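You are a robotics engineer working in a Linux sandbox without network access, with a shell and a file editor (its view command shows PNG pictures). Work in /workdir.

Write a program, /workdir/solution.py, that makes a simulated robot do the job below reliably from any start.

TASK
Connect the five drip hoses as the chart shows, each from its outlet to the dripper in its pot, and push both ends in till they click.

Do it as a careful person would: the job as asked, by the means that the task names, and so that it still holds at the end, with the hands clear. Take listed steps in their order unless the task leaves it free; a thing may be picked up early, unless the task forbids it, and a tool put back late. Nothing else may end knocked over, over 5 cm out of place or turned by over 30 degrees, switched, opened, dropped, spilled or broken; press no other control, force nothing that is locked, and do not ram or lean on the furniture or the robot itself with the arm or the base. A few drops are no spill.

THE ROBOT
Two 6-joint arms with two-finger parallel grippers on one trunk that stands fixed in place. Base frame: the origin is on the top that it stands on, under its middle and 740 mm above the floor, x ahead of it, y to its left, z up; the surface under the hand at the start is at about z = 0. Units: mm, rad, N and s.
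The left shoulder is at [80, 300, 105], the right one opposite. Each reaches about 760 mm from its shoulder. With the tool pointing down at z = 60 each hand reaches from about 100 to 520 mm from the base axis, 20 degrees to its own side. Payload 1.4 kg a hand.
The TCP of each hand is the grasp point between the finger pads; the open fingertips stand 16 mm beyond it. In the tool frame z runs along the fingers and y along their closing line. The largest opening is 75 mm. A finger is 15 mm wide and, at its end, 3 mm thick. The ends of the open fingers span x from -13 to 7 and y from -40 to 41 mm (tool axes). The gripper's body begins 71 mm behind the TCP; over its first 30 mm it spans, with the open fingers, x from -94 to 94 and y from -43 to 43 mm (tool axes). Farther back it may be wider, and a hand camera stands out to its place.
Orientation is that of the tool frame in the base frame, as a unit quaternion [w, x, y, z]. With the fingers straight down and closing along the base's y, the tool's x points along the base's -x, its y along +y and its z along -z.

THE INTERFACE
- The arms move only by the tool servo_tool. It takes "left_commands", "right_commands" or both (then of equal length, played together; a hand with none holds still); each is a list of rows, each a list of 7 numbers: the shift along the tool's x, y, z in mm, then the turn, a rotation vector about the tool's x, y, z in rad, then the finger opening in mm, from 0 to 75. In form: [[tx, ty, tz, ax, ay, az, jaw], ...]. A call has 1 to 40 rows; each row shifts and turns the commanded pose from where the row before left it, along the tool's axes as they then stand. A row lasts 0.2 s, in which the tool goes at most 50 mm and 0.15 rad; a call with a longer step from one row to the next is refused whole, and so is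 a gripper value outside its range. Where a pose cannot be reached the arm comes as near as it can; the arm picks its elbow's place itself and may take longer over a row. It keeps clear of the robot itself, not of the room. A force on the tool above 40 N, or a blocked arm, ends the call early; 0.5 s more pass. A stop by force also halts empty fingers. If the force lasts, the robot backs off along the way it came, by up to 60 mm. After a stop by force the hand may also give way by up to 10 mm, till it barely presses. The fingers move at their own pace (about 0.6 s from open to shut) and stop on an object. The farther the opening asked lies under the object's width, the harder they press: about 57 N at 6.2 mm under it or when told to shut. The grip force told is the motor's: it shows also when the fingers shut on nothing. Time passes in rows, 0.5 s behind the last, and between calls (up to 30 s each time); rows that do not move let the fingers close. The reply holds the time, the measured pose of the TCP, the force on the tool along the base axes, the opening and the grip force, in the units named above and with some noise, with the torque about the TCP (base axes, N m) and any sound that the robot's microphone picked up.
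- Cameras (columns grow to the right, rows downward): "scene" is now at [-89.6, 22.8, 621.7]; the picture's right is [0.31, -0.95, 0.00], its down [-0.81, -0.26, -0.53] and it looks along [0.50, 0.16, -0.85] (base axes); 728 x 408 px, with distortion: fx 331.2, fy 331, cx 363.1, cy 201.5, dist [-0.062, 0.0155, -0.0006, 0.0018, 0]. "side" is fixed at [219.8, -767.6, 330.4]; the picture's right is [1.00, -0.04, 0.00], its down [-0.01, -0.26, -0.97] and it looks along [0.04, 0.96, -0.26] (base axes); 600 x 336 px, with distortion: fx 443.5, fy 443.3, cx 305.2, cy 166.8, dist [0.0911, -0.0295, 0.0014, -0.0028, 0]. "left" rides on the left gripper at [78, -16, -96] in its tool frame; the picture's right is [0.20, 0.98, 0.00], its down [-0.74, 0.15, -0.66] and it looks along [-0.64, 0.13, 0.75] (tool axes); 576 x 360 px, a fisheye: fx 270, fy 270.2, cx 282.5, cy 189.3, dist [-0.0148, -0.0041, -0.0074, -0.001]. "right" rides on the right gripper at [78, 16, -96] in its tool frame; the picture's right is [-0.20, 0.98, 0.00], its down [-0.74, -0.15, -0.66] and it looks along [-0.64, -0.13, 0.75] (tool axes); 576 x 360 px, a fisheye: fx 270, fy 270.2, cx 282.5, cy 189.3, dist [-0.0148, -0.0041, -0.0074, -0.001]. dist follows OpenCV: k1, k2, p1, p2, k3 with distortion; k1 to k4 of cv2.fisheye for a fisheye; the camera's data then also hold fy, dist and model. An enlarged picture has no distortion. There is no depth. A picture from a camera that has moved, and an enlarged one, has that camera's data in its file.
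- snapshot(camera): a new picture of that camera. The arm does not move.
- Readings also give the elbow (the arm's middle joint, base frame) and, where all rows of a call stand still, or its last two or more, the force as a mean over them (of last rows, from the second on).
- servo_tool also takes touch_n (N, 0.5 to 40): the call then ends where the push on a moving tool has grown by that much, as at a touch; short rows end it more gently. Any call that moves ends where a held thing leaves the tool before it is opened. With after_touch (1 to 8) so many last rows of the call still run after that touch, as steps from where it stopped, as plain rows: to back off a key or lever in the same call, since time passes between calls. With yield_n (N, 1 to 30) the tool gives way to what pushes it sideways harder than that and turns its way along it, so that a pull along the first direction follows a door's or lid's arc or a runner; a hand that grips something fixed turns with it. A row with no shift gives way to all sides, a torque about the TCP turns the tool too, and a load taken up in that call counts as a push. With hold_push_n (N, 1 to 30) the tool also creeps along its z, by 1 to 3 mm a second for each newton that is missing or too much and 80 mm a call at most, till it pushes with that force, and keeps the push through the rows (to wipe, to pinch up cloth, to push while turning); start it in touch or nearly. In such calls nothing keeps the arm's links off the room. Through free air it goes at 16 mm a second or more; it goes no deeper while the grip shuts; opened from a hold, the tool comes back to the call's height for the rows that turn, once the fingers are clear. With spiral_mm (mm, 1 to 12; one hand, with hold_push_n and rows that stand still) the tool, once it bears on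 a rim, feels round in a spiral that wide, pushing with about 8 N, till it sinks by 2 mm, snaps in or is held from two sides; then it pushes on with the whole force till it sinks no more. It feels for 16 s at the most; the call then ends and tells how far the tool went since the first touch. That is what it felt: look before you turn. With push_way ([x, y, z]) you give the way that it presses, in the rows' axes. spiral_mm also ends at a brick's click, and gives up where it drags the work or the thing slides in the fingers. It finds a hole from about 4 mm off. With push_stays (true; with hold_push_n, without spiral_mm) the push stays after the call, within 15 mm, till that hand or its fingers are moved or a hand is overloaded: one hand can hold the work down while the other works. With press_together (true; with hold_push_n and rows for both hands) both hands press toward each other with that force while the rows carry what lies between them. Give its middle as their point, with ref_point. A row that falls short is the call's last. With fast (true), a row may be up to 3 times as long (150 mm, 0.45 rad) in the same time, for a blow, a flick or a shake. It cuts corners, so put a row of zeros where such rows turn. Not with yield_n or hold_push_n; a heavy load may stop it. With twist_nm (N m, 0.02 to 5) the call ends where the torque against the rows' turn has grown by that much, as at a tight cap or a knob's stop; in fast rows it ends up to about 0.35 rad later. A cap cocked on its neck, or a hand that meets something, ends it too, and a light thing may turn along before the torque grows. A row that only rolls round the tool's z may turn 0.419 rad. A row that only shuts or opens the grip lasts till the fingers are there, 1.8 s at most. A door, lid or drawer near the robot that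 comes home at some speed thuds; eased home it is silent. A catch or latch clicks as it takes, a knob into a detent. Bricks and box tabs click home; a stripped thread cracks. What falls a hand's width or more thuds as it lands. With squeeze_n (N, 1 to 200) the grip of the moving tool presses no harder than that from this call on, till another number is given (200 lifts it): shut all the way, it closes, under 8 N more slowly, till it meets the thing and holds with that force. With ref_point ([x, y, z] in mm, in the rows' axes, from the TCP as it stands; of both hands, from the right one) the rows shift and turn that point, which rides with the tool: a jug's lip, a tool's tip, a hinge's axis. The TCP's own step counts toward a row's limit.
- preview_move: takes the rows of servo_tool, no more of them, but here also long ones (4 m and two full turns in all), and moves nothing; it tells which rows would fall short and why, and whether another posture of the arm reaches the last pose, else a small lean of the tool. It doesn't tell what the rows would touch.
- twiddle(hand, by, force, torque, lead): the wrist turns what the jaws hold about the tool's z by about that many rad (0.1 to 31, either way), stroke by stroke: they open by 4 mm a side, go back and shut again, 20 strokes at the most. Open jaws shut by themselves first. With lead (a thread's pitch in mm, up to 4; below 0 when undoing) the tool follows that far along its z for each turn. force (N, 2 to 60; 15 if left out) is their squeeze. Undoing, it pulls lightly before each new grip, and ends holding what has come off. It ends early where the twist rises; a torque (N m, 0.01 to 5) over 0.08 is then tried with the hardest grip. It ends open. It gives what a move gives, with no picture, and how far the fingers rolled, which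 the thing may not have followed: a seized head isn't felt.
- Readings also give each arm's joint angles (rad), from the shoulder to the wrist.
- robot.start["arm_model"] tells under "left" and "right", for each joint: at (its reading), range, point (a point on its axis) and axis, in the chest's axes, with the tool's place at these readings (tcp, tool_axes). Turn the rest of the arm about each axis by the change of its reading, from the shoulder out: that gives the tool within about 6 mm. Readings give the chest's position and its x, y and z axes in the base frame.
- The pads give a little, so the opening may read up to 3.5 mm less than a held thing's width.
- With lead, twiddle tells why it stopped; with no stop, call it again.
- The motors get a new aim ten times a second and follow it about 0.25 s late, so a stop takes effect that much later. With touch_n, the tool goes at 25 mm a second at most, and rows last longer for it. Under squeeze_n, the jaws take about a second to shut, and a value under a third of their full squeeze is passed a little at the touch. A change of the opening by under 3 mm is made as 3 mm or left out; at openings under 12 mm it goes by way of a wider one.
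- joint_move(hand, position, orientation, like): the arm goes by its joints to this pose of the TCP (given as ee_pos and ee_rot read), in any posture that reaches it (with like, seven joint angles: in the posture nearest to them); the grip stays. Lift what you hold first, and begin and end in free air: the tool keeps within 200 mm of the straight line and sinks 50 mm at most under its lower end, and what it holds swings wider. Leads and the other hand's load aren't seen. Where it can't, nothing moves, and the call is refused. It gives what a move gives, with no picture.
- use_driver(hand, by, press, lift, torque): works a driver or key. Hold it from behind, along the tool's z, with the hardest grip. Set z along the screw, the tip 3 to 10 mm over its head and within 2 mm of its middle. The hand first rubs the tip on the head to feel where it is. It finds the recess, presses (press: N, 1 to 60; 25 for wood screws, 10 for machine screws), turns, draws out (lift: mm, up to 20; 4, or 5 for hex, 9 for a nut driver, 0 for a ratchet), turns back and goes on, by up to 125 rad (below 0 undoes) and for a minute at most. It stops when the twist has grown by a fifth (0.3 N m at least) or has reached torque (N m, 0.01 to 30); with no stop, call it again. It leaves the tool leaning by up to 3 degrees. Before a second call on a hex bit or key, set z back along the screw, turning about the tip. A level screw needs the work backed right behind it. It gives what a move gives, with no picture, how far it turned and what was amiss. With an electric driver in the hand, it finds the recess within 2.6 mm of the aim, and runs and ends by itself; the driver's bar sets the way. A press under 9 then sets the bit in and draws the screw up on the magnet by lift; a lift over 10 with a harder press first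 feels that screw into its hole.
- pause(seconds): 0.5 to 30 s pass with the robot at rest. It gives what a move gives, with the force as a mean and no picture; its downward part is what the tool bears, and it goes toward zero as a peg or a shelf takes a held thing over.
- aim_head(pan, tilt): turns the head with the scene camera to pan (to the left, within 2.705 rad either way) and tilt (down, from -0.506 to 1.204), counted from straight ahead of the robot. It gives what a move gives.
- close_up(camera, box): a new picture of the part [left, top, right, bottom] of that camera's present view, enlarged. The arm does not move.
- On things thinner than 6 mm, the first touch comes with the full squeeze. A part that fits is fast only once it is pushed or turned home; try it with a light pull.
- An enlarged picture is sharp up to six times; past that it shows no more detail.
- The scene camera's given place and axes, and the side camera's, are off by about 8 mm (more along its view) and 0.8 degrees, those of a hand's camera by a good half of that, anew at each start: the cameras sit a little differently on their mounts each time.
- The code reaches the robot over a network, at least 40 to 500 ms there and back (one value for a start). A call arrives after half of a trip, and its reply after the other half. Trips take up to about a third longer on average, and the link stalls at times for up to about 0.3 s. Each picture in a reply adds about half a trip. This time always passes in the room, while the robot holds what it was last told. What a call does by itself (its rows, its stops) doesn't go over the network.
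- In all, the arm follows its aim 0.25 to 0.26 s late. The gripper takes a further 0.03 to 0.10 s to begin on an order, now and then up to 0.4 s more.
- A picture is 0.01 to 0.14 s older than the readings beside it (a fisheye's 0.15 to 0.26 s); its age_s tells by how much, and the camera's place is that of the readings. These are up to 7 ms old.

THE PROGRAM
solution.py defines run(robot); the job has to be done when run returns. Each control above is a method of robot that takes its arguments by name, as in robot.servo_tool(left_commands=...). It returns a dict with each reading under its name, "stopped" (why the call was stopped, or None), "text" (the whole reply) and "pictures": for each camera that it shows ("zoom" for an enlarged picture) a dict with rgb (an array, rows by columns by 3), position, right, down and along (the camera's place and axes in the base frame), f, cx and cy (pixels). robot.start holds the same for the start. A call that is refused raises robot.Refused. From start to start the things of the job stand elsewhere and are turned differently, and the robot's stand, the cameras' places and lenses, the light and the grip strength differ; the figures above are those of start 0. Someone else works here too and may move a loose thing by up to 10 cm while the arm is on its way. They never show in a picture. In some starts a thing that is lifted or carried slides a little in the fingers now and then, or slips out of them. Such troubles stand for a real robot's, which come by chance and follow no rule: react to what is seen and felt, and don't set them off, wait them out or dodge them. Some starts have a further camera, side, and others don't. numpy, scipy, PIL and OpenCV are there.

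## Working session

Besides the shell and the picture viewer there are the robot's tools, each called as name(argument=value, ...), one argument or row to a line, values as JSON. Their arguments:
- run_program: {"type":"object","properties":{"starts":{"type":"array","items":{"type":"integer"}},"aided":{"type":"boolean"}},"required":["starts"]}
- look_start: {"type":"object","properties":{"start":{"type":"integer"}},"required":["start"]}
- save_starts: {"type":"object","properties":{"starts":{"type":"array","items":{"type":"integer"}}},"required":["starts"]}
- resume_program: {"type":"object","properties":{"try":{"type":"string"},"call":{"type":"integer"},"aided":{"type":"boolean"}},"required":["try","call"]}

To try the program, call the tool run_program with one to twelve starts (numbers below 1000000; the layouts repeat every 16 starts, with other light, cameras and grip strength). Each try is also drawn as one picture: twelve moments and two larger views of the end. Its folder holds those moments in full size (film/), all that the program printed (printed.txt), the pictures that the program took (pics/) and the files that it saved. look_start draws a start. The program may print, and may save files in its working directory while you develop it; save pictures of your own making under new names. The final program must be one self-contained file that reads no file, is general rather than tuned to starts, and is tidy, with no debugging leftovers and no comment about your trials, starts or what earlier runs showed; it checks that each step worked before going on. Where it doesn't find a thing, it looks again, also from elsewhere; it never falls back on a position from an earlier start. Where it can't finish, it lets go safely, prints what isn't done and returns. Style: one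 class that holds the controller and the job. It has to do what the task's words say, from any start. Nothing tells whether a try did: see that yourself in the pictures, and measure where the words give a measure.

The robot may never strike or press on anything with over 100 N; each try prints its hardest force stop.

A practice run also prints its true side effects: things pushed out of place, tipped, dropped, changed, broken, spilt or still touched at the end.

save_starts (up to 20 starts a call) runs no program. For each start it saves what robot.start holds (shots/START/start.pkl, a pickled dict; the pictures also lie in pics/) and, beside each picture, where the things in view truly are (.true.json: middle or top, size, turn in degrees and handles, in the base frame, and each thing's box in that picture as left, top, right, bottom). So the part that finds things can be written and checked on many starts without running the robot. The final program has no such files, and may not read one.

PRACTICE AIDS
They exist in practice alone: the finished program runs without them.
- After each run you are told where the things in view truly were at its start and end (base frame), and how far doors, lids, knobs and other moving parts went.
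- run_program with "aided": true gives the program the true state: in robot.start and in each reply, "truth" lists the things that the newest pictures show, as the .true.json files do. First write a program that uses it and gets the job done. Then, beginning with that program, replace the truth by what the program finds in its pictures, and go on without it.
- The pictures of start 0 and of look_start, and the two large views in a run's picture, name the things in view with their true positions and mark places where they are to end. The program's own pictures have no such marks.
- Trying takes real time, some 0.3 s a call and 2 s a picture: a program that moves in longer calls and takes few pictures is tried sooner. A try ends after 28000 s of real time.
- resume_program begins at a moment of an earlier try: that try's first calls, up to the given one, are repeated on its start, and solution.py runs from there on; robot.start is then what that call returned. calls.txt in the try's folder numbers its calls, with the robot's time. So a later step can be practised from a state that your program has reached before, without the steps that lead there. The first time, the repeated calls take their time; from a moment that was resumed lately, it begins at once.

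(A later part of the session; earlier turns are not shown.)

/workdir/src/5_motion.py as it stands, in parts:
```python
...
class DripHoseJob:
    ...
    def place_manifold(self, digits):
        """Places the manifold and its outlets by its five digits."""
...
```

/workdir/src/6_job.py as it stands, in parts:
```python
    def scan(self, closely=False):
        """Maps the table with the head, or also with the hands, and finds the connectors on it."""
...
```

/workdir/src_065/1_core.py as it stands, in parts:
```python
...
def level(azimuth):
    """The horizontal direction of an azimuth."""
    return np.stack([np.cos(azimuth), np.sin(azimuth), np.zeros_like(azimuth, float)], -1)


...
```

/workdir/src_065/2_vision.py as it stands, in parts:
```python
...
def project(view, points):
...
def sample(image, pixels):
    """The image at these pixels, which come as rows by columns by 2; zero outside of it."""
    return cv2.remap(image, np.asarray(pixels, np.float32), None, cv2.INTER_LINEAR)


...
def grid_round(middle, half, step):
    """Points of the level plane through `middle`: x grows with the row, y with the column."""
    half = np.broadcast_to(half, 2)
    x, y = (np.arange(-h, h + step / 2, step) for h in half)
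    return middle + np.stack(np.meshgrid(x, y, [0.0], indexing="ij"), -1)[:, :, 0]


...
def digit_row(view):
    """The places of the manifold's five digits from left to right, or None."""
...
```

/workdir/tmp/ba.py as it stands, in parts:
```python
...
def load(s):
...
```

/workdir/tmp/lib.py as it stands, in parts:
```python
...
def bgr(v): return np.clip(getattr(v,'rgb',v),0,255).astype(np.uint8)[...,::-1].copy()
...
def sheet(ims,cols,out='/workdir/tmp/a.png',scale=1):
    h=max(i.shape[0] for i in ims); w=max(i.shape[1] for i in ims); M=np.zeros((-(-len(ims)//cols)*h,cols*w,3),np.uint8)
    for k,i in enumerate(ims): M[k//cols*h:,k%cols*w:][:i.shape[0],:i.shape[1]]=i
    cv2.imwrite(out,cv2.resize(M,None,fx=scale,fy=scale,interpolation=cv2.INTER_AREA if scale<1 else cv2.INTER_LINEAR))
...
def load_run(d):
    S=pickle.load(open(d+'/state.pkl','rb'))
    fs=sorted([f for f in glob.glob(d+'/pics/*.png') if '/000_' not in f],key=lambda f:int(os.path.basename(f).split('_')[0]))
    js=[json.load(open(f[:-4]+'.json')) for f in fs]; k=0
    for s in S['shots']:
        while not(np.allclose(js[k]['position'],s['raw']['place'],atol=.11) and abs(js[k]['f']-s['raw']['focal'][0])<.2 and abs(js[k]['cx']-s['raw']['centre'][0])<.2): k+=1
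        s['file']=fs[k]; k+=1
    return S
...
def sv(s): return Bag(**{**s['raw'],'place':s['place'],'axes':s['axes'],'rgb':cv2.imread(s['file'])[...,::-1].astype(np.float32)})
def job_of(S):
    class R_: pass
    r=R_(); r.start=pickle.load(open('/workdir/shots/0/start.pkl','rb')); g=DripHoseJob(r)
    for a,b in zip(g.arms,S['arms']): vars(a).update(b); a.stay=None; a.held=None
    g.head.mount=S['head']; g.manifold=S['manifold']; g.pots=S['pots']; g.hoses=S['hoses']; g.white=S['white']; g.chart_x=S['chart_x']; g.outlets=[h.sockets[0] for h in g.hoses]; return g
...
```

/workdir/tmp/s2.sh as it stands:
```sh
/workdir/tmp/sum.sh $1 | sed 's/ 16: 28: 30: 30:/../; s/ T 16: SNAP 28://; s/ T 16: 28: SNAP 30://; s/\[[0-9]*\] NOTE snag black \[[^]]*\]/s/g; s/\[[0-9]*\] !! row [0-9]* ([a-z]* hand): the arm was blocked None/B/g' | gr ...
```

```bash
cd /workdir; cat src/3_hoses.py; cat tmp/lib.py; cat tmp/tops.py; cat tmp/t10.py
```

```text
# Bounds on how a colour differs from the table's: in log red over blue, log green, log brightness.
TINTS = {"green": ((-0.3, 0.55), (0.2, 9), (-9, 0.2)),
         "black": ((0.02, 0.45), (-0.2, 0.16), (-9, -0.38)),
         "white": ((0.1, 0.5), (-0.15, 0.15), (0.15, 9)),
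         "brown": ((0.45, 9), (-0.3, 0.09), (-9, 0.1)),
         "grey": ((0.09, 0.42), (-0.15, 0.15), (-0.36, 0.17)),
         "brass": ((0.55, 9), (0.1, 9), (-9, 9))}
# A connector along its pin, from its middle: the hose's start, the body's two ends, the pin's tip.
TAIL, BODY_BACK, BODY_FRONT, PIN_TIP = -19.5, -13.5, 8.5, 19.5
BODY_RADIUS, PIN_RADIUS, HOSE_WIDTH, HOSE_LENGTH = 6.0, 3.0, 5.0, 416.0
SURE = 0.74                               # the score from which a connector or piece is beyond doubt


def tint_maps(view, grid, bodies=()):
    """For each hose colour and for brass, how surely each point of a 1 mm grid has it.

    What lies behind the convex `bodies`, each given by its corners, is left out.
    """
    rgb = view.rgb.copy()
    for corners in bodies:
        if ((corners - view.place) @ view.axes[:, 2]).min() > 20:
            cv2.fillConvexPoly(rgb, cv2.convexHull(np.int32(project(view, corners))), (0, 0, 0))
    rgb = sample(rgb, project(view, grid))
    tints = np.log(rgb + 6) @ np.float32([[1, -0.5, 1 / 3], [0, 1, 1 / 3], [-1, -0.5, 1 / 3]])
    seen = cv2.erode((rgb.min(-1) > 0).astype(np.uint8), disc(3)) > 0
    if seen.sum() < 100:
        return {name: np.zeros(seen.shape, np.float32) for name in TINTS}
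    table = np.median(tints[seen & (tints[..., 0] <= np.percentile(tints[seen, 0], 40))], 0)
    for _ in range(3):
        bare = np.float32(seen & (abs(tints - table) < (0.07, 0.06, 0.35)).all(-1))
        table = (blur(tints * bare[..., None], 14) + 0.01 * table) / (blur(bare, 14) + 0.01)[..., None]
    tints = blur(tints - table, 0.6)
    maps = {}
    for name, bounds in TINTS.items():
        low, high = np.transpose(bounds)
        inside = (np.minimum(tints - low, high - tints) / (0.08, 0.08, 0.14)).min(-1)
        maps[name] = np.float32(seen * np.clip(inside + 0.5, 0, 1))
    return maps


def laid_on(image, x, y, azimuth, along, across):
    """An image of a 1 mm grid at points along and across each of several poses, a row for each."""
    x, y, azimuth = (np.reshape(value, (-1, 1)) for value in (x, y, azimuth))
    along, across = np.ravel(along), np.ravel(across)
    rows = x + along * np.cos(azimuth) - across * np.sin(azimuth)
    columns = y + along * np.sin(azimuth) + across * np.cos(azimuth)
    return sample(image, np.dstack([columns, rows]))


def end_stencil():
    """Points along and across a lying connector, and weights for its colour and for brass there."""
    along, across = np.meshgrid(np.arange(-30, 24, 1.5), np.arange(-11, 11.1, 1.375))
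    off = abs(across)

    def share(first, last, inner, outer):
        mask = (along > first) & (along < last) & (off >= inner) & (off < outer)
        return mask / mask.sum()

    own = (0.35 * share(BODY_BACK, BODY_FRONT, 0, 3.5) + 0.35 * share(BODY_BACK, BODY_FRONT, 3.5, 6)
           + 0.1 * share(-30, BODY_BACK, 0, 2.5) - 0.5 * share(-22, BODY_FRONT, 7.5, 12)
           - 0.3 * share(BODY_FRONT + 1, 24, 0, 8) - 0.1 * share(-30, TAIL, 4, 8))
    brass = 0.4 * share(BODY_FRONT, PIN_TIP - 2, 0, 3) - 0.4 * share(BODY_FRONT, 24, 5, 9)
    used = (own != 0) | (brass != 0)
    return along[used], across[used], own[used], brass[used]


def find_ends(maps, grid, colour):
    """The lying connectors of that colour, the surest first: middle, the pin's azimuth, score."""
    along, across, *weights = end_stencil()

    def best(poses):
        poses = np.array(list(itertools.product(*poses)))
        body, pin = (laid_on(maps[name], *poses.T, along, across) @ weight
                     for name, weight in zip((colour, "brass"), weights))
        scores = body + pin - 2 * np.maximum(0.12 - pin, 0)
        return (*poses[scores.argmax()], scores.max())

    thick = blur(maps[colour], 3.5) - 0.7 * blur(maps[colour], 9)
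    near_brass = cv2.dilate(blur(maps["brass"], 2.5), disc(49)) > 0.1
    spots = np.argwhere((thick >= cv2.dilate(thick, disc(9))) & (thick > 0.22) & near_brass)
    ends = []
    for x, y in sorted(spots, key=lambda spot: -thick[tuple(spot)])[:40]:
        azimuth, span = 0.0, np.pi
        for reach, count in ((7.5, 7), (2.0, 5), (0.6, 5)):
            steps = np.linspace(-reach, reach, count)
            x, y, azimuth, score = best((x + steps, y + steps, azimuth + np.linspace(-span, span, 25)))
            span = max(span / 12, 0.08)
        ends.append(Bag(middle=grid[0, 0] + (x, y, 0), azimuth=azimuth, score=score, colour=colour,
                        width=2 * BODY_RADIUS, run=HOSE_LENGTH))
    return distinct([end for end in ends if end.score > 0.6])


def distinct(ends):
    """The surest first, without those that are the same connector again."""
    kept = []
    for end in sorted(ends, key=lambda end: -end.score):
        if all(length(end.middle - other.middle) > 14 for other in kept):
            kept.append(end)
    return kept


def find_pieces(maps, grid, colour):
    """Straight pieces of that hose, about a centimetre apart: middle and azimuth."""
    alone = maps[colour] - 0.5 * np.max([maps[name] for name in maps if name != colour], 0)
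    fine = blur(maps[colour], 1.2)
    spots = np.argwhere((fine > 0.5) & (blur(maps[colour], 5) < 0.62 * fine))
    spots = spots[np.unique(spots // 10, axis=0, return_index=True)[1]]
    core = np.meshgrid(np.arange(-14, 15, 2), (-0.6, 0.6))
    flanks = np.meshgrid(np.arange(-14, 15, 2), (-6, -4, 4, 6))
    asides, azimuths = np.meshgrid(np.arange(-4, 4.1, 0.67), np.arange(36) * np.pi / 36)
    pieces = []
    for spot in spots:
        x, y = spot[0] - asides * np.sin(azimuths), spot[1] + asides * np.cos(azimuths)
        scores = (laid_on(alone, x, y, azimuths, *core).mean(1)
                  - laid_on(maps[colour], x, y, azimuths, *flanks).mean(1))
        i = scores.argmax()
        if scores[i] > 0.5:
            pieces.append(Bag(middle=grid[0, 0] + (x.flat[i], y.flat[i], 0), azimuth=azimuths.flat[i],
                              score=scores[i], colour=colour, width=HOSE_WIDTH, run=0.0))
    return pieces


def traced(pieces, start):
    """The pieces in their order along the hose from `start`, turned that way, each with its `run`."""
    chain, place, run = [], start, 0.0
    while pieces:
        piece = min(pieces, key=lambda piece: length(piece.middle - place))
        way = piece.middle - place
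        if chain and length(way) > 80:
            break
        place, run = piece.middle, run + length(way)
        piece.azimuth, piece.run = piece.azimuth + np.pi * (level(piece.azimuth) @ way < 0), run
        pieces = [other for other in pieces if length(other.middle - place) > 12]
        chain.append(piece)
    return chain


def covered(maps, grid, ends):
    """For how many mm other hoses lie over the one with these ends, followed from the first."""
    own = maps[ends[0].colour]
    other = np.max([image for image in maps.values() if image is not own], 0)
    toll = (1 + 8 * blur(np.clip(1 - own + other, 0, 1), 1.0) + 20 * (1 - np.maximum(own, other))).ravel()
    width = own.shape[1]
    strides = {1: 1.0, width: 1.0, width - 1: 1.41, width + 1: 1.41}
    graph = diags([(toll[:-i] + toll[i:]) * size / 2 for i, size in strides.items()], list(strides))
    first, *path = (length(grid - end.middle).argmin() for end in ends)
    totals, before = dijkstra(graph, False, first, True, limit=4000)
    reach = np.minimum(length(grid - ends[0].middle).ravel(), HOSE_LENGTH - 20)
    path = path or [np.argmax(7 * reach - totals)]
    while before[path[-1]] >= 0:
        path.append(before[path[-1]])
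    return int(((other - own).ravel()[path] > 0.5).sum())


def clutter(maps, grid, thing, behind, ahead=9, halo=("black", "grey")):
    """How many mm² of other things lie where the fingers come down beside a connector or piece.

    Its own colour, and the tints of a `halo` of blur and shadow, count only farther out.
    """
    edge = thing.width / 2
    along, across = np.meshgrid(np.arange(-behind, ahead), np.r_[-8:0, 1:9])
    pose = (*(thing.middle - grid[0, 0])[:2], thing.azimuth, along, across + np.sign(across) * (edge + 1.5))
    found = [laid_on(image, *pose) * (abs(across.ravel()) > 3 * (name in (thing.colour, *halo)))
             for name, image in maps.items()]
    return float((np.max(found, 0) > 0.6).sum())
import glob,json,pickle,sys,time
exec(compile(''.join(open(f).read() for f in sorted(glob.glob('/workdir/src/*.py'))),'SRC','exec'))
np.set_printoptions(precision=2,suppress=True,linewidth=170)
def lv(path):
    p=json.load(open(path[:-4]+'.json')); p['rgb']=cv2.imread(path)[...,::-1]; return view_of(p)
def bgr(v): return np.clip(getattr(v,'rgb',v),0,255).astype(np.uint8)[...,::-1].copy()
def mark(im,p,c=(0,0,255),s=9):
    for u in np.reshape(p,(-1,2)): cv2.drawMarker(im,tuple(int(round(x)) for x in u),c,0,s)
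def sheet(ims,cols,out='/workdir/tmp/a.png',scale=1):
    h=max(i.shape[0] for i in ims); w=max(i.shape[1] for i in ims); M=np.zeros((-(-len(ims)//cols)*h,cols*w,3),np.uint8)
    for k,i in enumerate(ims): M[k//cols*h:,k%cols*w:][:i.shape[0],:i.shape[1]]=i
    cv2.imwrite(out,cv2.resize(M,None,fx=scale,fy=scale,interpolation=cv2.INTER_AREA if scale<1 else cv2.INTER_LINEAR))
import os
def load_run(d):
    S=pickle.load(open(d+'/state.pkl','rb'))
    fs=sorted([f for f in glob.glob(d+'/pics/*.png') if '/000_' not in f],key=lambda f:int(os.path.basename(f).split('_')[0]))
    js=[json.load(open(f[:-4]+'.json')) for f in fs]; k=0
    for s in S['shots']:
        while not(np.allclose(js[k]['position'],s['raw']['place'],atol=.11) and abs(js[k]['f']-s['raw']['focal'][0])<.2 and abs(js[k]['cx']-s['raw']['centre'][0])<.2): k+=1
        s['file']=fs[k]; k+=1
    return S
def shot(S,n): return [s for s in S['shots'] if s['n']==n][0]
def sv(s): return Bag(**{**s['raw'],'place':s['place'],'axes':s['axes'],'rgb':cv2.imread(s['file'])[...,::-1].astype(np.float32)})
def job_of(S):
    class R_: pass
    r=R_(); r.start=pickle.load(open('/workdir/shots/0/start.pkl','rb')); g=DripHoseJob(r)
    for a,b in zip(g.arms,S['arms']): vars(a).update(b); a.stay=None; a.held=None
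    g.head.mount=S['head']; g.manifold=S['manifold']; g.pots=S['pots']; g.hoses=S['hoses']; g.white=S['white']; g.chart_x=S['chart_x']; g.outlets=[h.sockets[0] for h in g.hoses]; return g
def true_ends(T):
    out=[]
    for t in T:
        if t['name'].endswith('connector'):
            col=t['name'].split()[0]; hs=[x for x in T if x['name']==col+' drip hose']; cc=np.array(t['centre'])
            if not hs: continue
            e=min(hs[0]['corners'],key=lambda k:np.linalg.norm(k-cc)); dd=unit((cc-e)*FLAT); a=np.radians(t['yaw'])
            out.append((col,cc,max([level(a+k*np.pi/2) for k in range(4)],key=lambda v:v@dd)))
    return out
RUNS=['019_start4','020_start17','020_start18','020_start53','020_start90','020_start109','020_start126','022_start35','023_start71','023_start144','023_start156']
exec(open('/workdir/tmp/lib.py').read())
# usage: tops.py run cols mm_per_px n1,n2,...   top views of the table scans that end at about these calls
r=sorted(glob.glob('/workdir/runs/'+sys.argv[1]+'*'))[-1]; S=load_run(r)
L=[s for s in S['shots'] if s['tag']=='table' and s['zoom'] and s['cam']=='scene']
grid=grid_round(np.array([290,0,6.]),(230,420),float(sys.argv[3])); ims=[]
def wide(s): return s['raw']['focal'][0]<560
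pairs=[(a,b) for a,b in zip(L,L[1:]) if b['n']==a['n']+1 and abs(a['raw']['focal'][0]-b['raw']['focal'][0])<40 and a['raw']['centre'][0]<b['raw']['centre'][0]-150]
for n in map(int,sys.argv[4].split(',')):
    a,b=min(pairs,key=lambda p:abs(p[1]['n']-n))
    i=[sample(sv(s).rgb,project(sv(s),grid)) for s in (a,b)]
    im=bgr(np.where((grid[...,1:2]<0),i[0],i[1])[::-1,::-1]); cv2.putText(im,str(b['n']),(3,20),0,.7,(0,255,255),2); ims.append(im)
sheet(ims,int(sys.argv[2]))
exec(open('/workdir/tmp/lib.py').read())
# plan offline from a run's table pictures (index of the first of the two halves)
for name in sys.argv[1].split(','):
    r=sorted(glob.glob('/workdir/runs/'+name+'*'))[-1]; S=load_run(r); g=job_of(S); g.say=lambda *a:print(*a) if len(sys.argv)>3 else 0
    L=[s for s in S['shots'] if s['tag']=='table' and s['zoom']]
    k=int(sys.argv[2])
    views=iter([sv(s) for s in L[k:][:2]]); g.look=lambda *a:next(views); g.park=lambda a:0; g.find_manifold=lambda:0; g.check_sockets=lambda s:0; g.find_pots=lambda n:0
    if k==1: g.place_manifold(digit_row(sv(L[0])))
    for h in g.hoses:
        h.misses=[]; h.laid=[]; h.is_clear=k!=1; h.setbacks=0; h.rank=0
        if k==1:
            for x in h.sockets: x.plugged=x.taken=False; x.failed=[]
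            h.snag=g.manifold.place; h.draws=0
    sc=g.scan; g.scan=lambda closely=False: print('closely') if closely else sc()
    t=time.time(); step=g.next_step()
    print(name,[(h.colour,h.rank,len(h.ends),h.snag is not None) for h in g.hoses],'%.1fs'%(time.time()-t),step and (step.hose.colour,step.arm.name,step.act.__name__,*(('PLUG', step.socket.name, step.thing and step.thing.middle, round(step.heading / DEG)) if hasattr(step, 'socket') else ('MOVE', step.thing.middle, step.thing.width, step.flip,step.place, round(step.azimuth / DEG)))))
```

```bash
cd /workdir; sed -n 300,335p src/5_motion.py; cat tmp/sum.sh; cat tmp/show.py; cat tmp/sub.py; python3 tmp/tops.py 070_start418 3 1.5 60,300,500,620,710,800
```

```text
            terms = np.vstack([np.transpose(effects), np.diag([10.0, 10.0, 12.0])])
            change = np.r_[0, 0, 0, np.linalg.lstsq(terms, np.r_[miss, np.zeros(4)], rcond=None)[0]]
            way = np.sign(change) * (abs(change) > 0.0012)
            lead = way * np.maximum(way * (arm.command - q), 0.8 * FRICTION)
            self.command(arm, [np.where(way != 0, q + lead + 0.8 * change, arm.command)])

    def lower(self, arm, at, z):
        """Lets the tool's point `at` down to height z by the shoulder alone."""
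        q = self.joints(arm)
        self.command(arm, [q])
        self.command(arm, [self.landing(arm, q, at, z)[1] + FRICTION * np.eye(6)[1]], pace=0.15)

    def press(self, arm, q, at, forces):
        """Applies these forces in turn with the tool's point `at`, which rests at the readings q."""
        path = [q + joint_load(arm, q, force, at) / STIFFNESS for force in forces]
        self.command(arm, path, pace=0.6, may_stop=True)

    def relax(self, arm):
        """Takes all push off the joints."""
        self.command(arm, [self.joints(arm)], pace=0.6)

    def grip(self, arm, jaw, squeeze=FULL_SQUEEZE):
        """Opens or shuts the fingers where they are, and gives their opening."""
        for _ in range(3):                             # a thing that rolls in the fingers stops the call
            self.command(arm, [arm.command], jaw=jaw, rest=2 if jaw else 4, may_stop=True, squeeze_n=squeeze)
            if not self.reply["stopped"]:
                break
        return self.opening(arm)

    def back_off(self, arm):
        """Takes the hand out of the work along its way out, as far as the joints allow."""
        place, axes = self.pose(arm)
        corners, arm.way_out = [np.zeros(3), *arm.way_out], []
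        path = [self.solve(arm, place + shift, axes) for first, last in zip(corners, corners[1:])
                for shift in np.linspace(first, last, 4)[1:]]
        path = list(itertools.takewhile(lambda q: joint_room(arm, q) > 0, path))
#!/bin/bash
# short summary of runs matching $1
for r in /workdir/runs/$1*; do echo "## $(basename $r)"; python3 - $r/log.txt <<'P'
import sys,re
out='';n=t0='';ring=''
for l in open(sys.argv[1]):
    m=re.match(r'\[(\d+) (\d+)\] (.*)',l)
    if not m:
        if re.match(r'\s+File|\w+Error',l): out+='\n'+l.rstrip()[:150]
        continue
    n,t0=m[1],m[2]; t=re.sub(r' +',' ',m[3])
    if t.startswith('=='): out+='\n[%s] %s |'%(m[1],re.sub(r'\.\d* ?',' ',t[3:]).replace(' 6 ]',']').replace('PLUG ','').replace('the ','').replace(' pot','').replace('outlet ','o').replace('left','L').replace('right','R'))
    elif t.startswith('worked'): out+=' w'+re.findall(r'-?[\d.]+',t)[2]
    elif t.startswith('tilt'): out+=' T'+''.join(re.findall(r'\((\d+),',t))
    elif t.startswith('push'): out+=' %s:%s'%(t.split()[1],''.join(re.findall(r'\((\d+),',t)))
    elif t.startswith('!!') and 'None snap' in t: out+=' SNAP'
    elif t.startswith('ring'): ring+=' '+t.split()[-1]
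    elif t.startswith(('FAIL','!!','Trace','NOTE')): out+=' [%s] '%m[1]+t.replace('servo_tool stopped in row','row').replace('; the commanded pose is now the measured one','')[:110]
print(out[1:], '\nend',n,t0,'ring',max(ring.split() or ['']))
P
done
exec(open('/workdir/tmp/lib.py').read())
# usage: show.py run cols width tag1,tag2 [slice]
r=sorted(glob.glob('/workdir/runs/'+sys.argv[1]+'*'))[-1]; S=load_run(r); tags=sys.argv[4].split(','); W=int(sys.argv[3]); ims=[]
L=[s for s in S['shots'] if (s['zoom'] or s['tag']=='pick') and any(s['tag'].startswith(t) for t in tags)]
if len(sys.argv)>5: L=eval('L['+sys.argv[5]+']')
for s in L:
    im=cv2.imread(s['file']); k=W/im.shape[1]; im=cv2.resize(im,None,fx=k,fy=k,interpolation=cv2.INTER_AREA)
    if s['cam']!='scene': im=im[::-1,::-1].copy()
    cv2.putText(im,'%d %s'%(s['n'],s['tag']),(3,14),0,.45,(0,255,255),1); ims.append(im)
sheet(ims,int(sys.argv[2]))
def sub(f,a,b,n=1):
    s=open(f).read(); assert s.count(a)>=1,(f,a); assert n==0 or s.count(a)==n,(s.count(a),a); open(f,'w').write(s.replace(a,b))
C='/workdir/src/1_core.py'; V='/workdir/src/2_vision.py'; M='/workdir/src/5_motion.py'; J='/workdir/src/6_job.py'; H='/workdir/src/3_hoses.py'; O='/workdir/src/4_outlines.py'
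```

View /workdir/tmp/a.png

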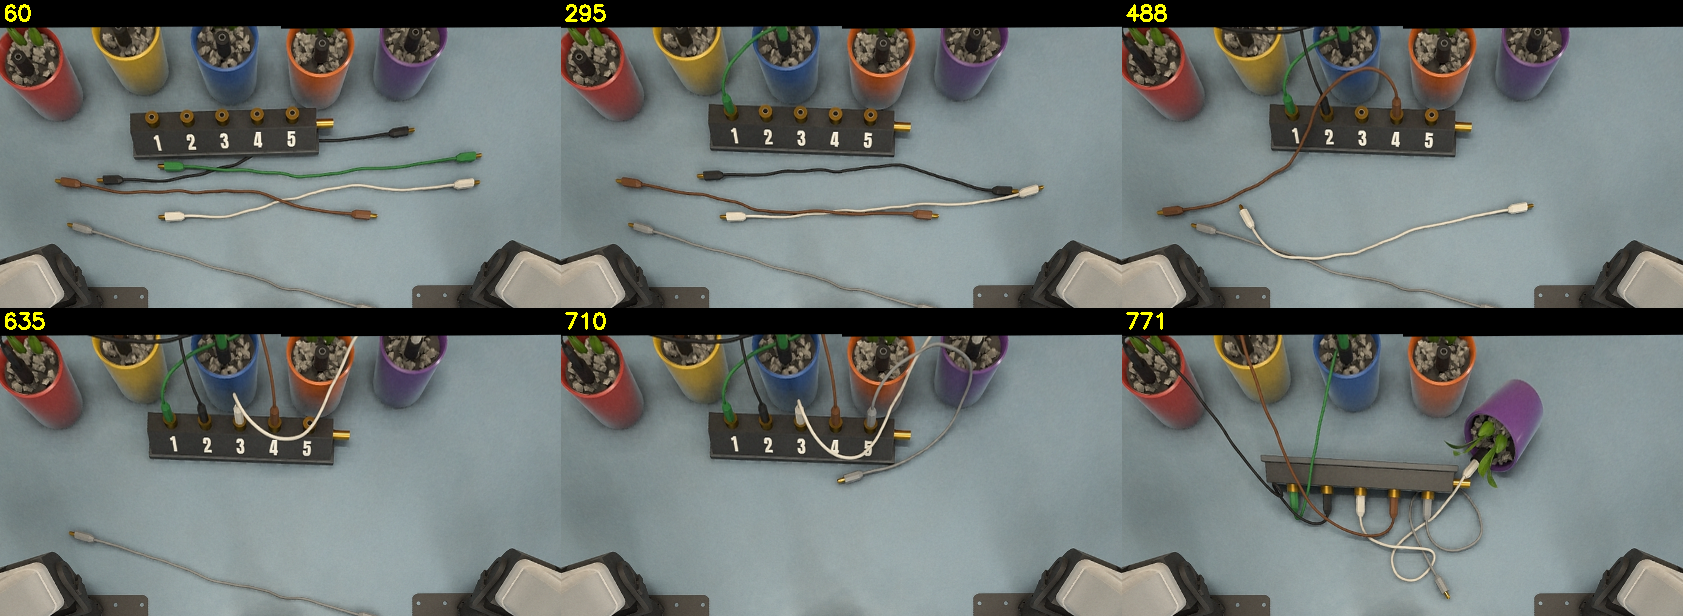

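```bash
cd /workdir; grep -n "^\[7[0-4][0-9] " runs/070_start418/log.txt | cut -c1-170 | head -40; python3 - <<'E'
exec(open('/workdir/tmp/lib.py').read())
S=load_run('runs/070_start418'); ims=[]
for s in S['shots']:
    if 705<s['n']<745 and s['cam']!='scene':
        im=cv2.imread(s['file'])[::-1,::-1].copy(); cv2.putText(im,'%d %s'%(s['n'],s['tag']),(3,14),0,.5,(0,255,255),1); ims.append(im[:400])
sheet(ims[:6],3)
E
```

```text
352:[700 1153] push 16 1 0  off [-3.  -0.1 -3. ] w 11.3 F [1.4, 0.1, 15.0]
353:[701 1153] !! servo_tool None snap
354:[701 1155] push 28 2 0  off [-3.1 -1.8 -8.6] w 11.3 F [2.1, 1.6, 14.1]
355:[708 1166] digits False
356:[710 1166] green 0 []
357:[710 1166] black 0 []
358:[710 1166] white 0 []
359:[710 1166] brown 0 []
360:[710 1166] grey 0 [(266, -12, 109, 0.94, 0)]
361:[710 1166] == grey left MOVE [266.8 -12.3   6. ] 12.0 [110.  114.5   6. ] 144
362:[712 1174] seen [1.2 0.7 0. ] -1.7 0.91 clutter 18.0
363:[717 1179] down off [ 0.   1.5 -7.8] w 24.2 F [-1.2, 1.6, 0.6]
364:[718 1181] shut 57.9 off [ 0.1  1.6 -7.8] w 10.8 F [-0.8, 0.5, 0.9]
365:[720 1186] NOTE stray [-0.  -0.  -0.  -0.1  0.1 -0. ] 37.412922486232155
366:[721 1187] NOTE resync [-0.  -0.  -0.  -0.1  0.1 -0. ] 36.67764133432803
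367:[733 1203] digits False
368:[736 1203] ring outlet 1 0.01
369:[737 1203] ring the blue pot 0.08
370:[738 1203] ring outlet 2 0.02
371:[739 1203] ring the red pot 0.22
372:[740 1203] ring outlet 3 0.01
373:[741 1203] ring the purple pot 0.01
374:[742 1203] ring outlet 4 0.02
375:[743 1203] ring the yellow pot 0.20
376:[743 1203] green 0 []
377:[743 1203] black 0 []
378:[743 1203] white 0 []
379:[743 1203] brown 0 []
380:[743 1203] grey 0 [(118, 109, 143, 0.96, 61)]
381:[743 1203] == grey left MOVE [118.7 109.5   6. ] 12.0 [110.  -65.5   6. ] -174
382:[745 1215] seen [ 0.5 -0.5  0. ] -2.9 0.97 clutter 162.0
```

View /workdir/tmp/a.png

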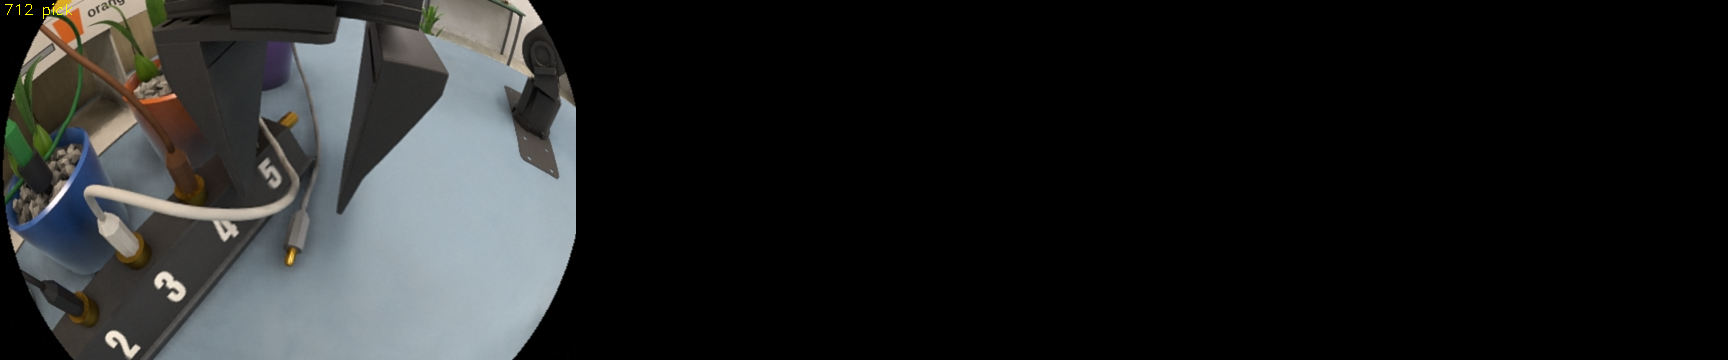

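```bash
cd /workdir; python3 - <<'E'
exec(open('/workdir/tmp/lib.py').read())
ims=[]
for r in sorted(glob.glob('runs/05[78]_*')+glob.glob('runs/06[0-35]_*')+glob.glob('runs/070_*')):
    try: S=load_run(r)
    except Exception as e: continue
    L=[s for s in S['shots'] if s['tag']=='end']
    if not L: continue
    im=cv2.imread(L[-1]['file']); im=cv2.resize(im,(320,int(320*im.shape[0]/im.shape[1])),interpolation=cv2.INTER_AREA)
    cv2.putText(im,r.split('start')[1]+' L%d'%(int(r.split('start')[1])%16),(3,14),0,.45,(0,255,255),1); ims.append(im[:170])
print(len(ims)); sheet(ims,6)
E
```

```text
53
```

View /workdir/tmp/a.png

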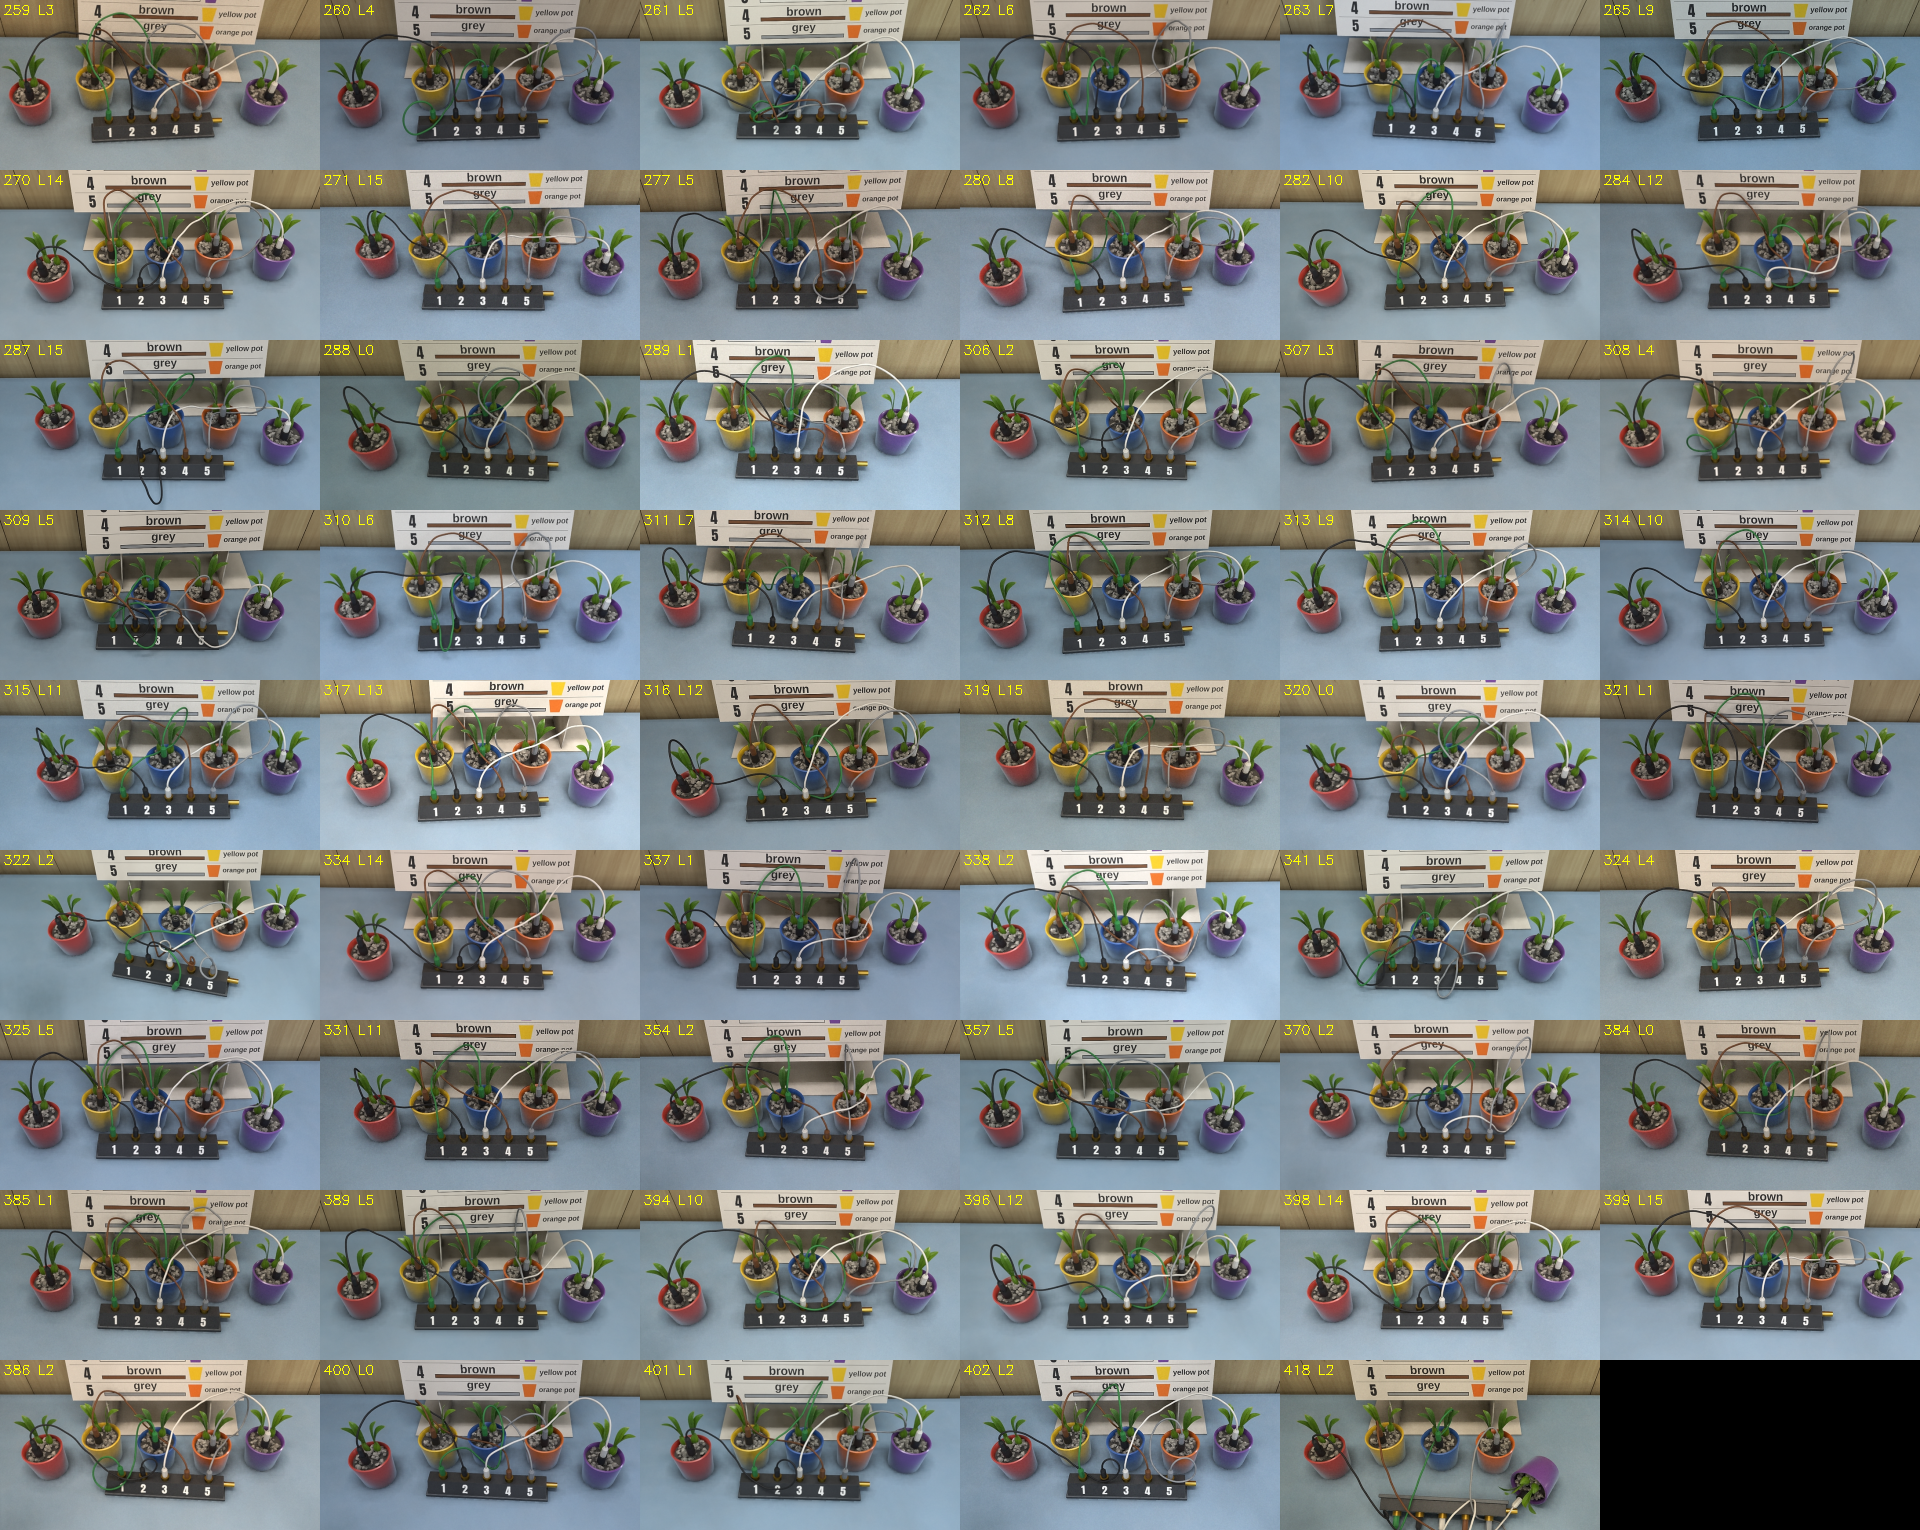

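```bash
cd /workdir; python3 - <<'E'
exec(open('/workdir/tmp/lib.py').read())
import re
rows=[];nr=0; allstr=[]
for r in sorted(glob.glob('runs/05[78]_*')+glob.glob('runs/06[0-35]_*')+glob.glob('runs/070_*')):
    try: S=pickle.load(open(r+'/state.pkl','rb'))
    except Exception as e: continue
    if not S['manifold']: continue
    nr+=1; done=set(); m=S['manifold']; allstr+=S['strays']
    for l in open(r+'/log.txt'):
        x=re.match(r'\[(\d+) \d+\] == (\w+) (\w+) (PLUG|MOVE) (.*)',l)
        if not x: continue
        p=re.search(r'\[([^\]]*)\]',x[5])
        if p:
            u=(np.array(p[1].split(),float)-m.place)@m.axes
            if done-{x[2]}: rows.append((u[0],u[1],x[4]=='PLUG'))
        if 'pot' in x[5]: done.add(x[2])
R=np.array(rows); print(nr,len(R))
for b in (-150,-130,-115,-100,-80,-60,-40): k=R[:,1]>b; print(b,k.sum(),(k&(abs(R[:,0])<200)).sum(),(k&(abs(R[:,0])<200)&(R[:,2]>0)).sum())
im=np.full((420,900,3),255,np.uint8); cv2.rectangle(im,(310,100-17),(590,134),(0,0,0),1)
for a,b,p in R: cv2.circle(im,(int(450+a),int(100-b)),2,(0,0,255) if p else (255,0,0),-1)
cv2.imwrite('tmp/a.png',im); print(np.percentile(allstr,[50,90,99,99.9]),len(allstr))
E
```

```text
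55 753
-150 387 189 77
-130 328 154 58
-115 275 128 46
-100 242 112 36
-80 163 67 12
-60 103 37 2
-40 39 10 0
[ 2.    3.6   6.8  21.96] 4429
```

View /workdir/tmp/a.png

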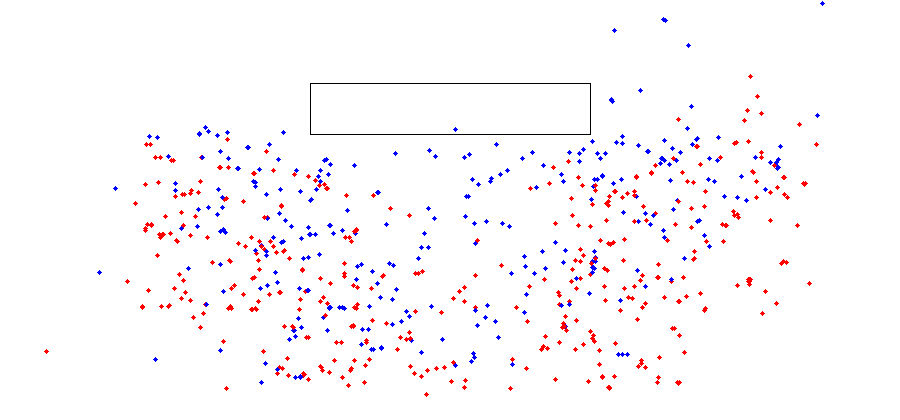

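```bash
cd /workdir; tmp/s2.sh 070_start434 | cut -c1-260; cat > tmp/t30.py <<'E'
exec(open('/workdir/tmp/lib.py').read())
# usage: t30.py run calls : black pieces + snag
r=sorted(glob.glob('/workdir/runs/'+sys.argv[1]+'*'))[-1]; S=load_run(r); g=job_of(S); g.say=lambda *a:0
L=[s for s in S['shots'] if s['tag']=='table' and s['zoom'] and s['cam']=='scene']
pairs=[(i,a,b) for i,(a,b) in enumerate(zip(L,L[1:])) if b['n']==a['n']+1 and abs(a['raw']['focal'][0]-b['raw']['focal'][0])<40 and a['raw']['centre'][0]<b['raw']['centre'][0]-150]
ims=[]
for n in map(int,sys.argv[2].split(',')):
    i,a,b=min(pairs,key=lambda p:abs(p[2]['n']-n))
    for s in L[i-1::-1]:
        d=digit_row(sv(s))
        if d is not None: g.place_manifold(d); break
    views=iter([sv(a),sv(b)]); g.look=lambda *a:next(views); g.find_manifold=lambda:0; g.check_sockets=lambda s:0
    for h in g.hoses:
        h.is_clear=False; h.misses=[]; h.laid=[]
        for x in h.sockets: x.plugged=x.taken=False; x.failed=[]
    g.scan(); h=[h for h in g.hoses if h.colour=='black'][0]
    grid=grid_round(np.array([300,0,6.]),(110,300),.5)
    i=[sample(sv(s).rgb,project(sv(s),grid)) for s in (a,b)]
    im=bgr(np.where((grid[...,1:2]<0),i[0],i[1])[::-1,::-1])
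    px=lambda p:(int((grid[-1,-1,1]-p[1])*2),int((grid[-1,-1,0]-p[0])*2))
    for p in h.pieces: cv2.line(im,px(p.middle-4*level(p.azimuth)),px(p.middle+4*level(p.azimuth)),(0,255,255),1)
    c=[px(g.manifold.place+g.manifold.axes@(u,v,0)) for u,v in ((-137,-30),(137,-30),(137,15),(-137,15))]; cv2.polylines(im,[np.int32(c)],True,(255,0,255),1)
    if h.snag is not None: cv2.circle(im,px(h.snag),6,(0,0,255),2)
    cv2.putText(im,str(b['n']),(3,20),0,.7,(0,255,255),2); ims.append(im)
sheet(ims,2,scale=.75)
E
python3 tmp/t30.py 070_start434 60,102,160,205,250,300
```

```text
## 070_start434
s
[60] brown R o4 [ 200 -124] 10 | w-5. T.. SNAP 32: s
[103] brown L yellow [248 320] -10 | w-3.8 s
[138] green L MOVE [268 99] 5 [250 -20] 84 | s
[161] black R MOVE [ 318 -130] 5 [ 235 -200] 58 | [186] NOTE pinch 0.9 52.2 [188] NOTE pinch 0.4 54.8 [190] NOTE pinch 0.4 57.7 [192] FAIL The black hose it was not taken cleanly s
[205] green R MOVE [ 291 -288] 12 [ 245 -365] -92 | s
[228] black R MOVE [ 316 -132] 5 [ 220 -185] 48 | [257] NOTE stray [-0. 0. -0. -0.1 -0. -0. ] 15.857615787839588 s
[277] black L o2 [ 201 -199] -10 | w-10.8 T [307] FAIL The black hose it was missed in outlet 2
[315] black R o2 None 10 | T [320] FAIL The black hose it was missed in outlet 2
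[328] green R MOVE [242 63] 12 [125 -65] 134 | [338] FAIL The green hose it was not taken cleanly
[346] black R MOVE [260 163] 12 [ 185 -320] -99 |
[370] grey L MOVE [109 49] 5 [160 159] -109 |
[394] grey L MOVE [173 365] 12 [260 339] 65 |
[417] grey L MOVE [249 351] 12 [275 294] 60 |
[440] green L MOVE [207 -31] 5 [ 160 -140] 66 |
[463] green R o1 [ 243 -366] 50 | B w-3.3
[518] black R MOVE [204 -72] 5 [ 280 -230] 86 |
[564] white L o3 [197 166] -10 | w-3.1 T.. 32: SNAP 33:
[647] green L MOVE [320 -80] 12 [155 99] -129 |
[705] black R o2 [ 180 -233] 30 | w0.3 w-0.2 w-0.2 w-3.3 T.. 32: SNAP 33:
[798] grey L MOVE [270 305] 12 [260 264] 61 |
[821] grey L MOVE [249 265] 12 [260 339] 66 |
[864] grey L MOVE [ 90 115] 5 [205 159] -148 |
[891] grey L MOVE [111 30] 12 [125 69] -138 |
[932] grey L MOVE [254 344] 12 [230 309] 65 |
[974] grey R MOVE [117 68] 12 [110 114] -141 | [974] Traceback (most recent call last):
  File "solution.py", line 1942, in run
  File "solution.py", line 1870, in run
  File "solution.py", line 1844, in attempt
  File "solution.py", line 1862, in connect_all
  File "solution.py", line 1924, in say
KeyError: 'dev abort' 
end 974 1832 ring 
```

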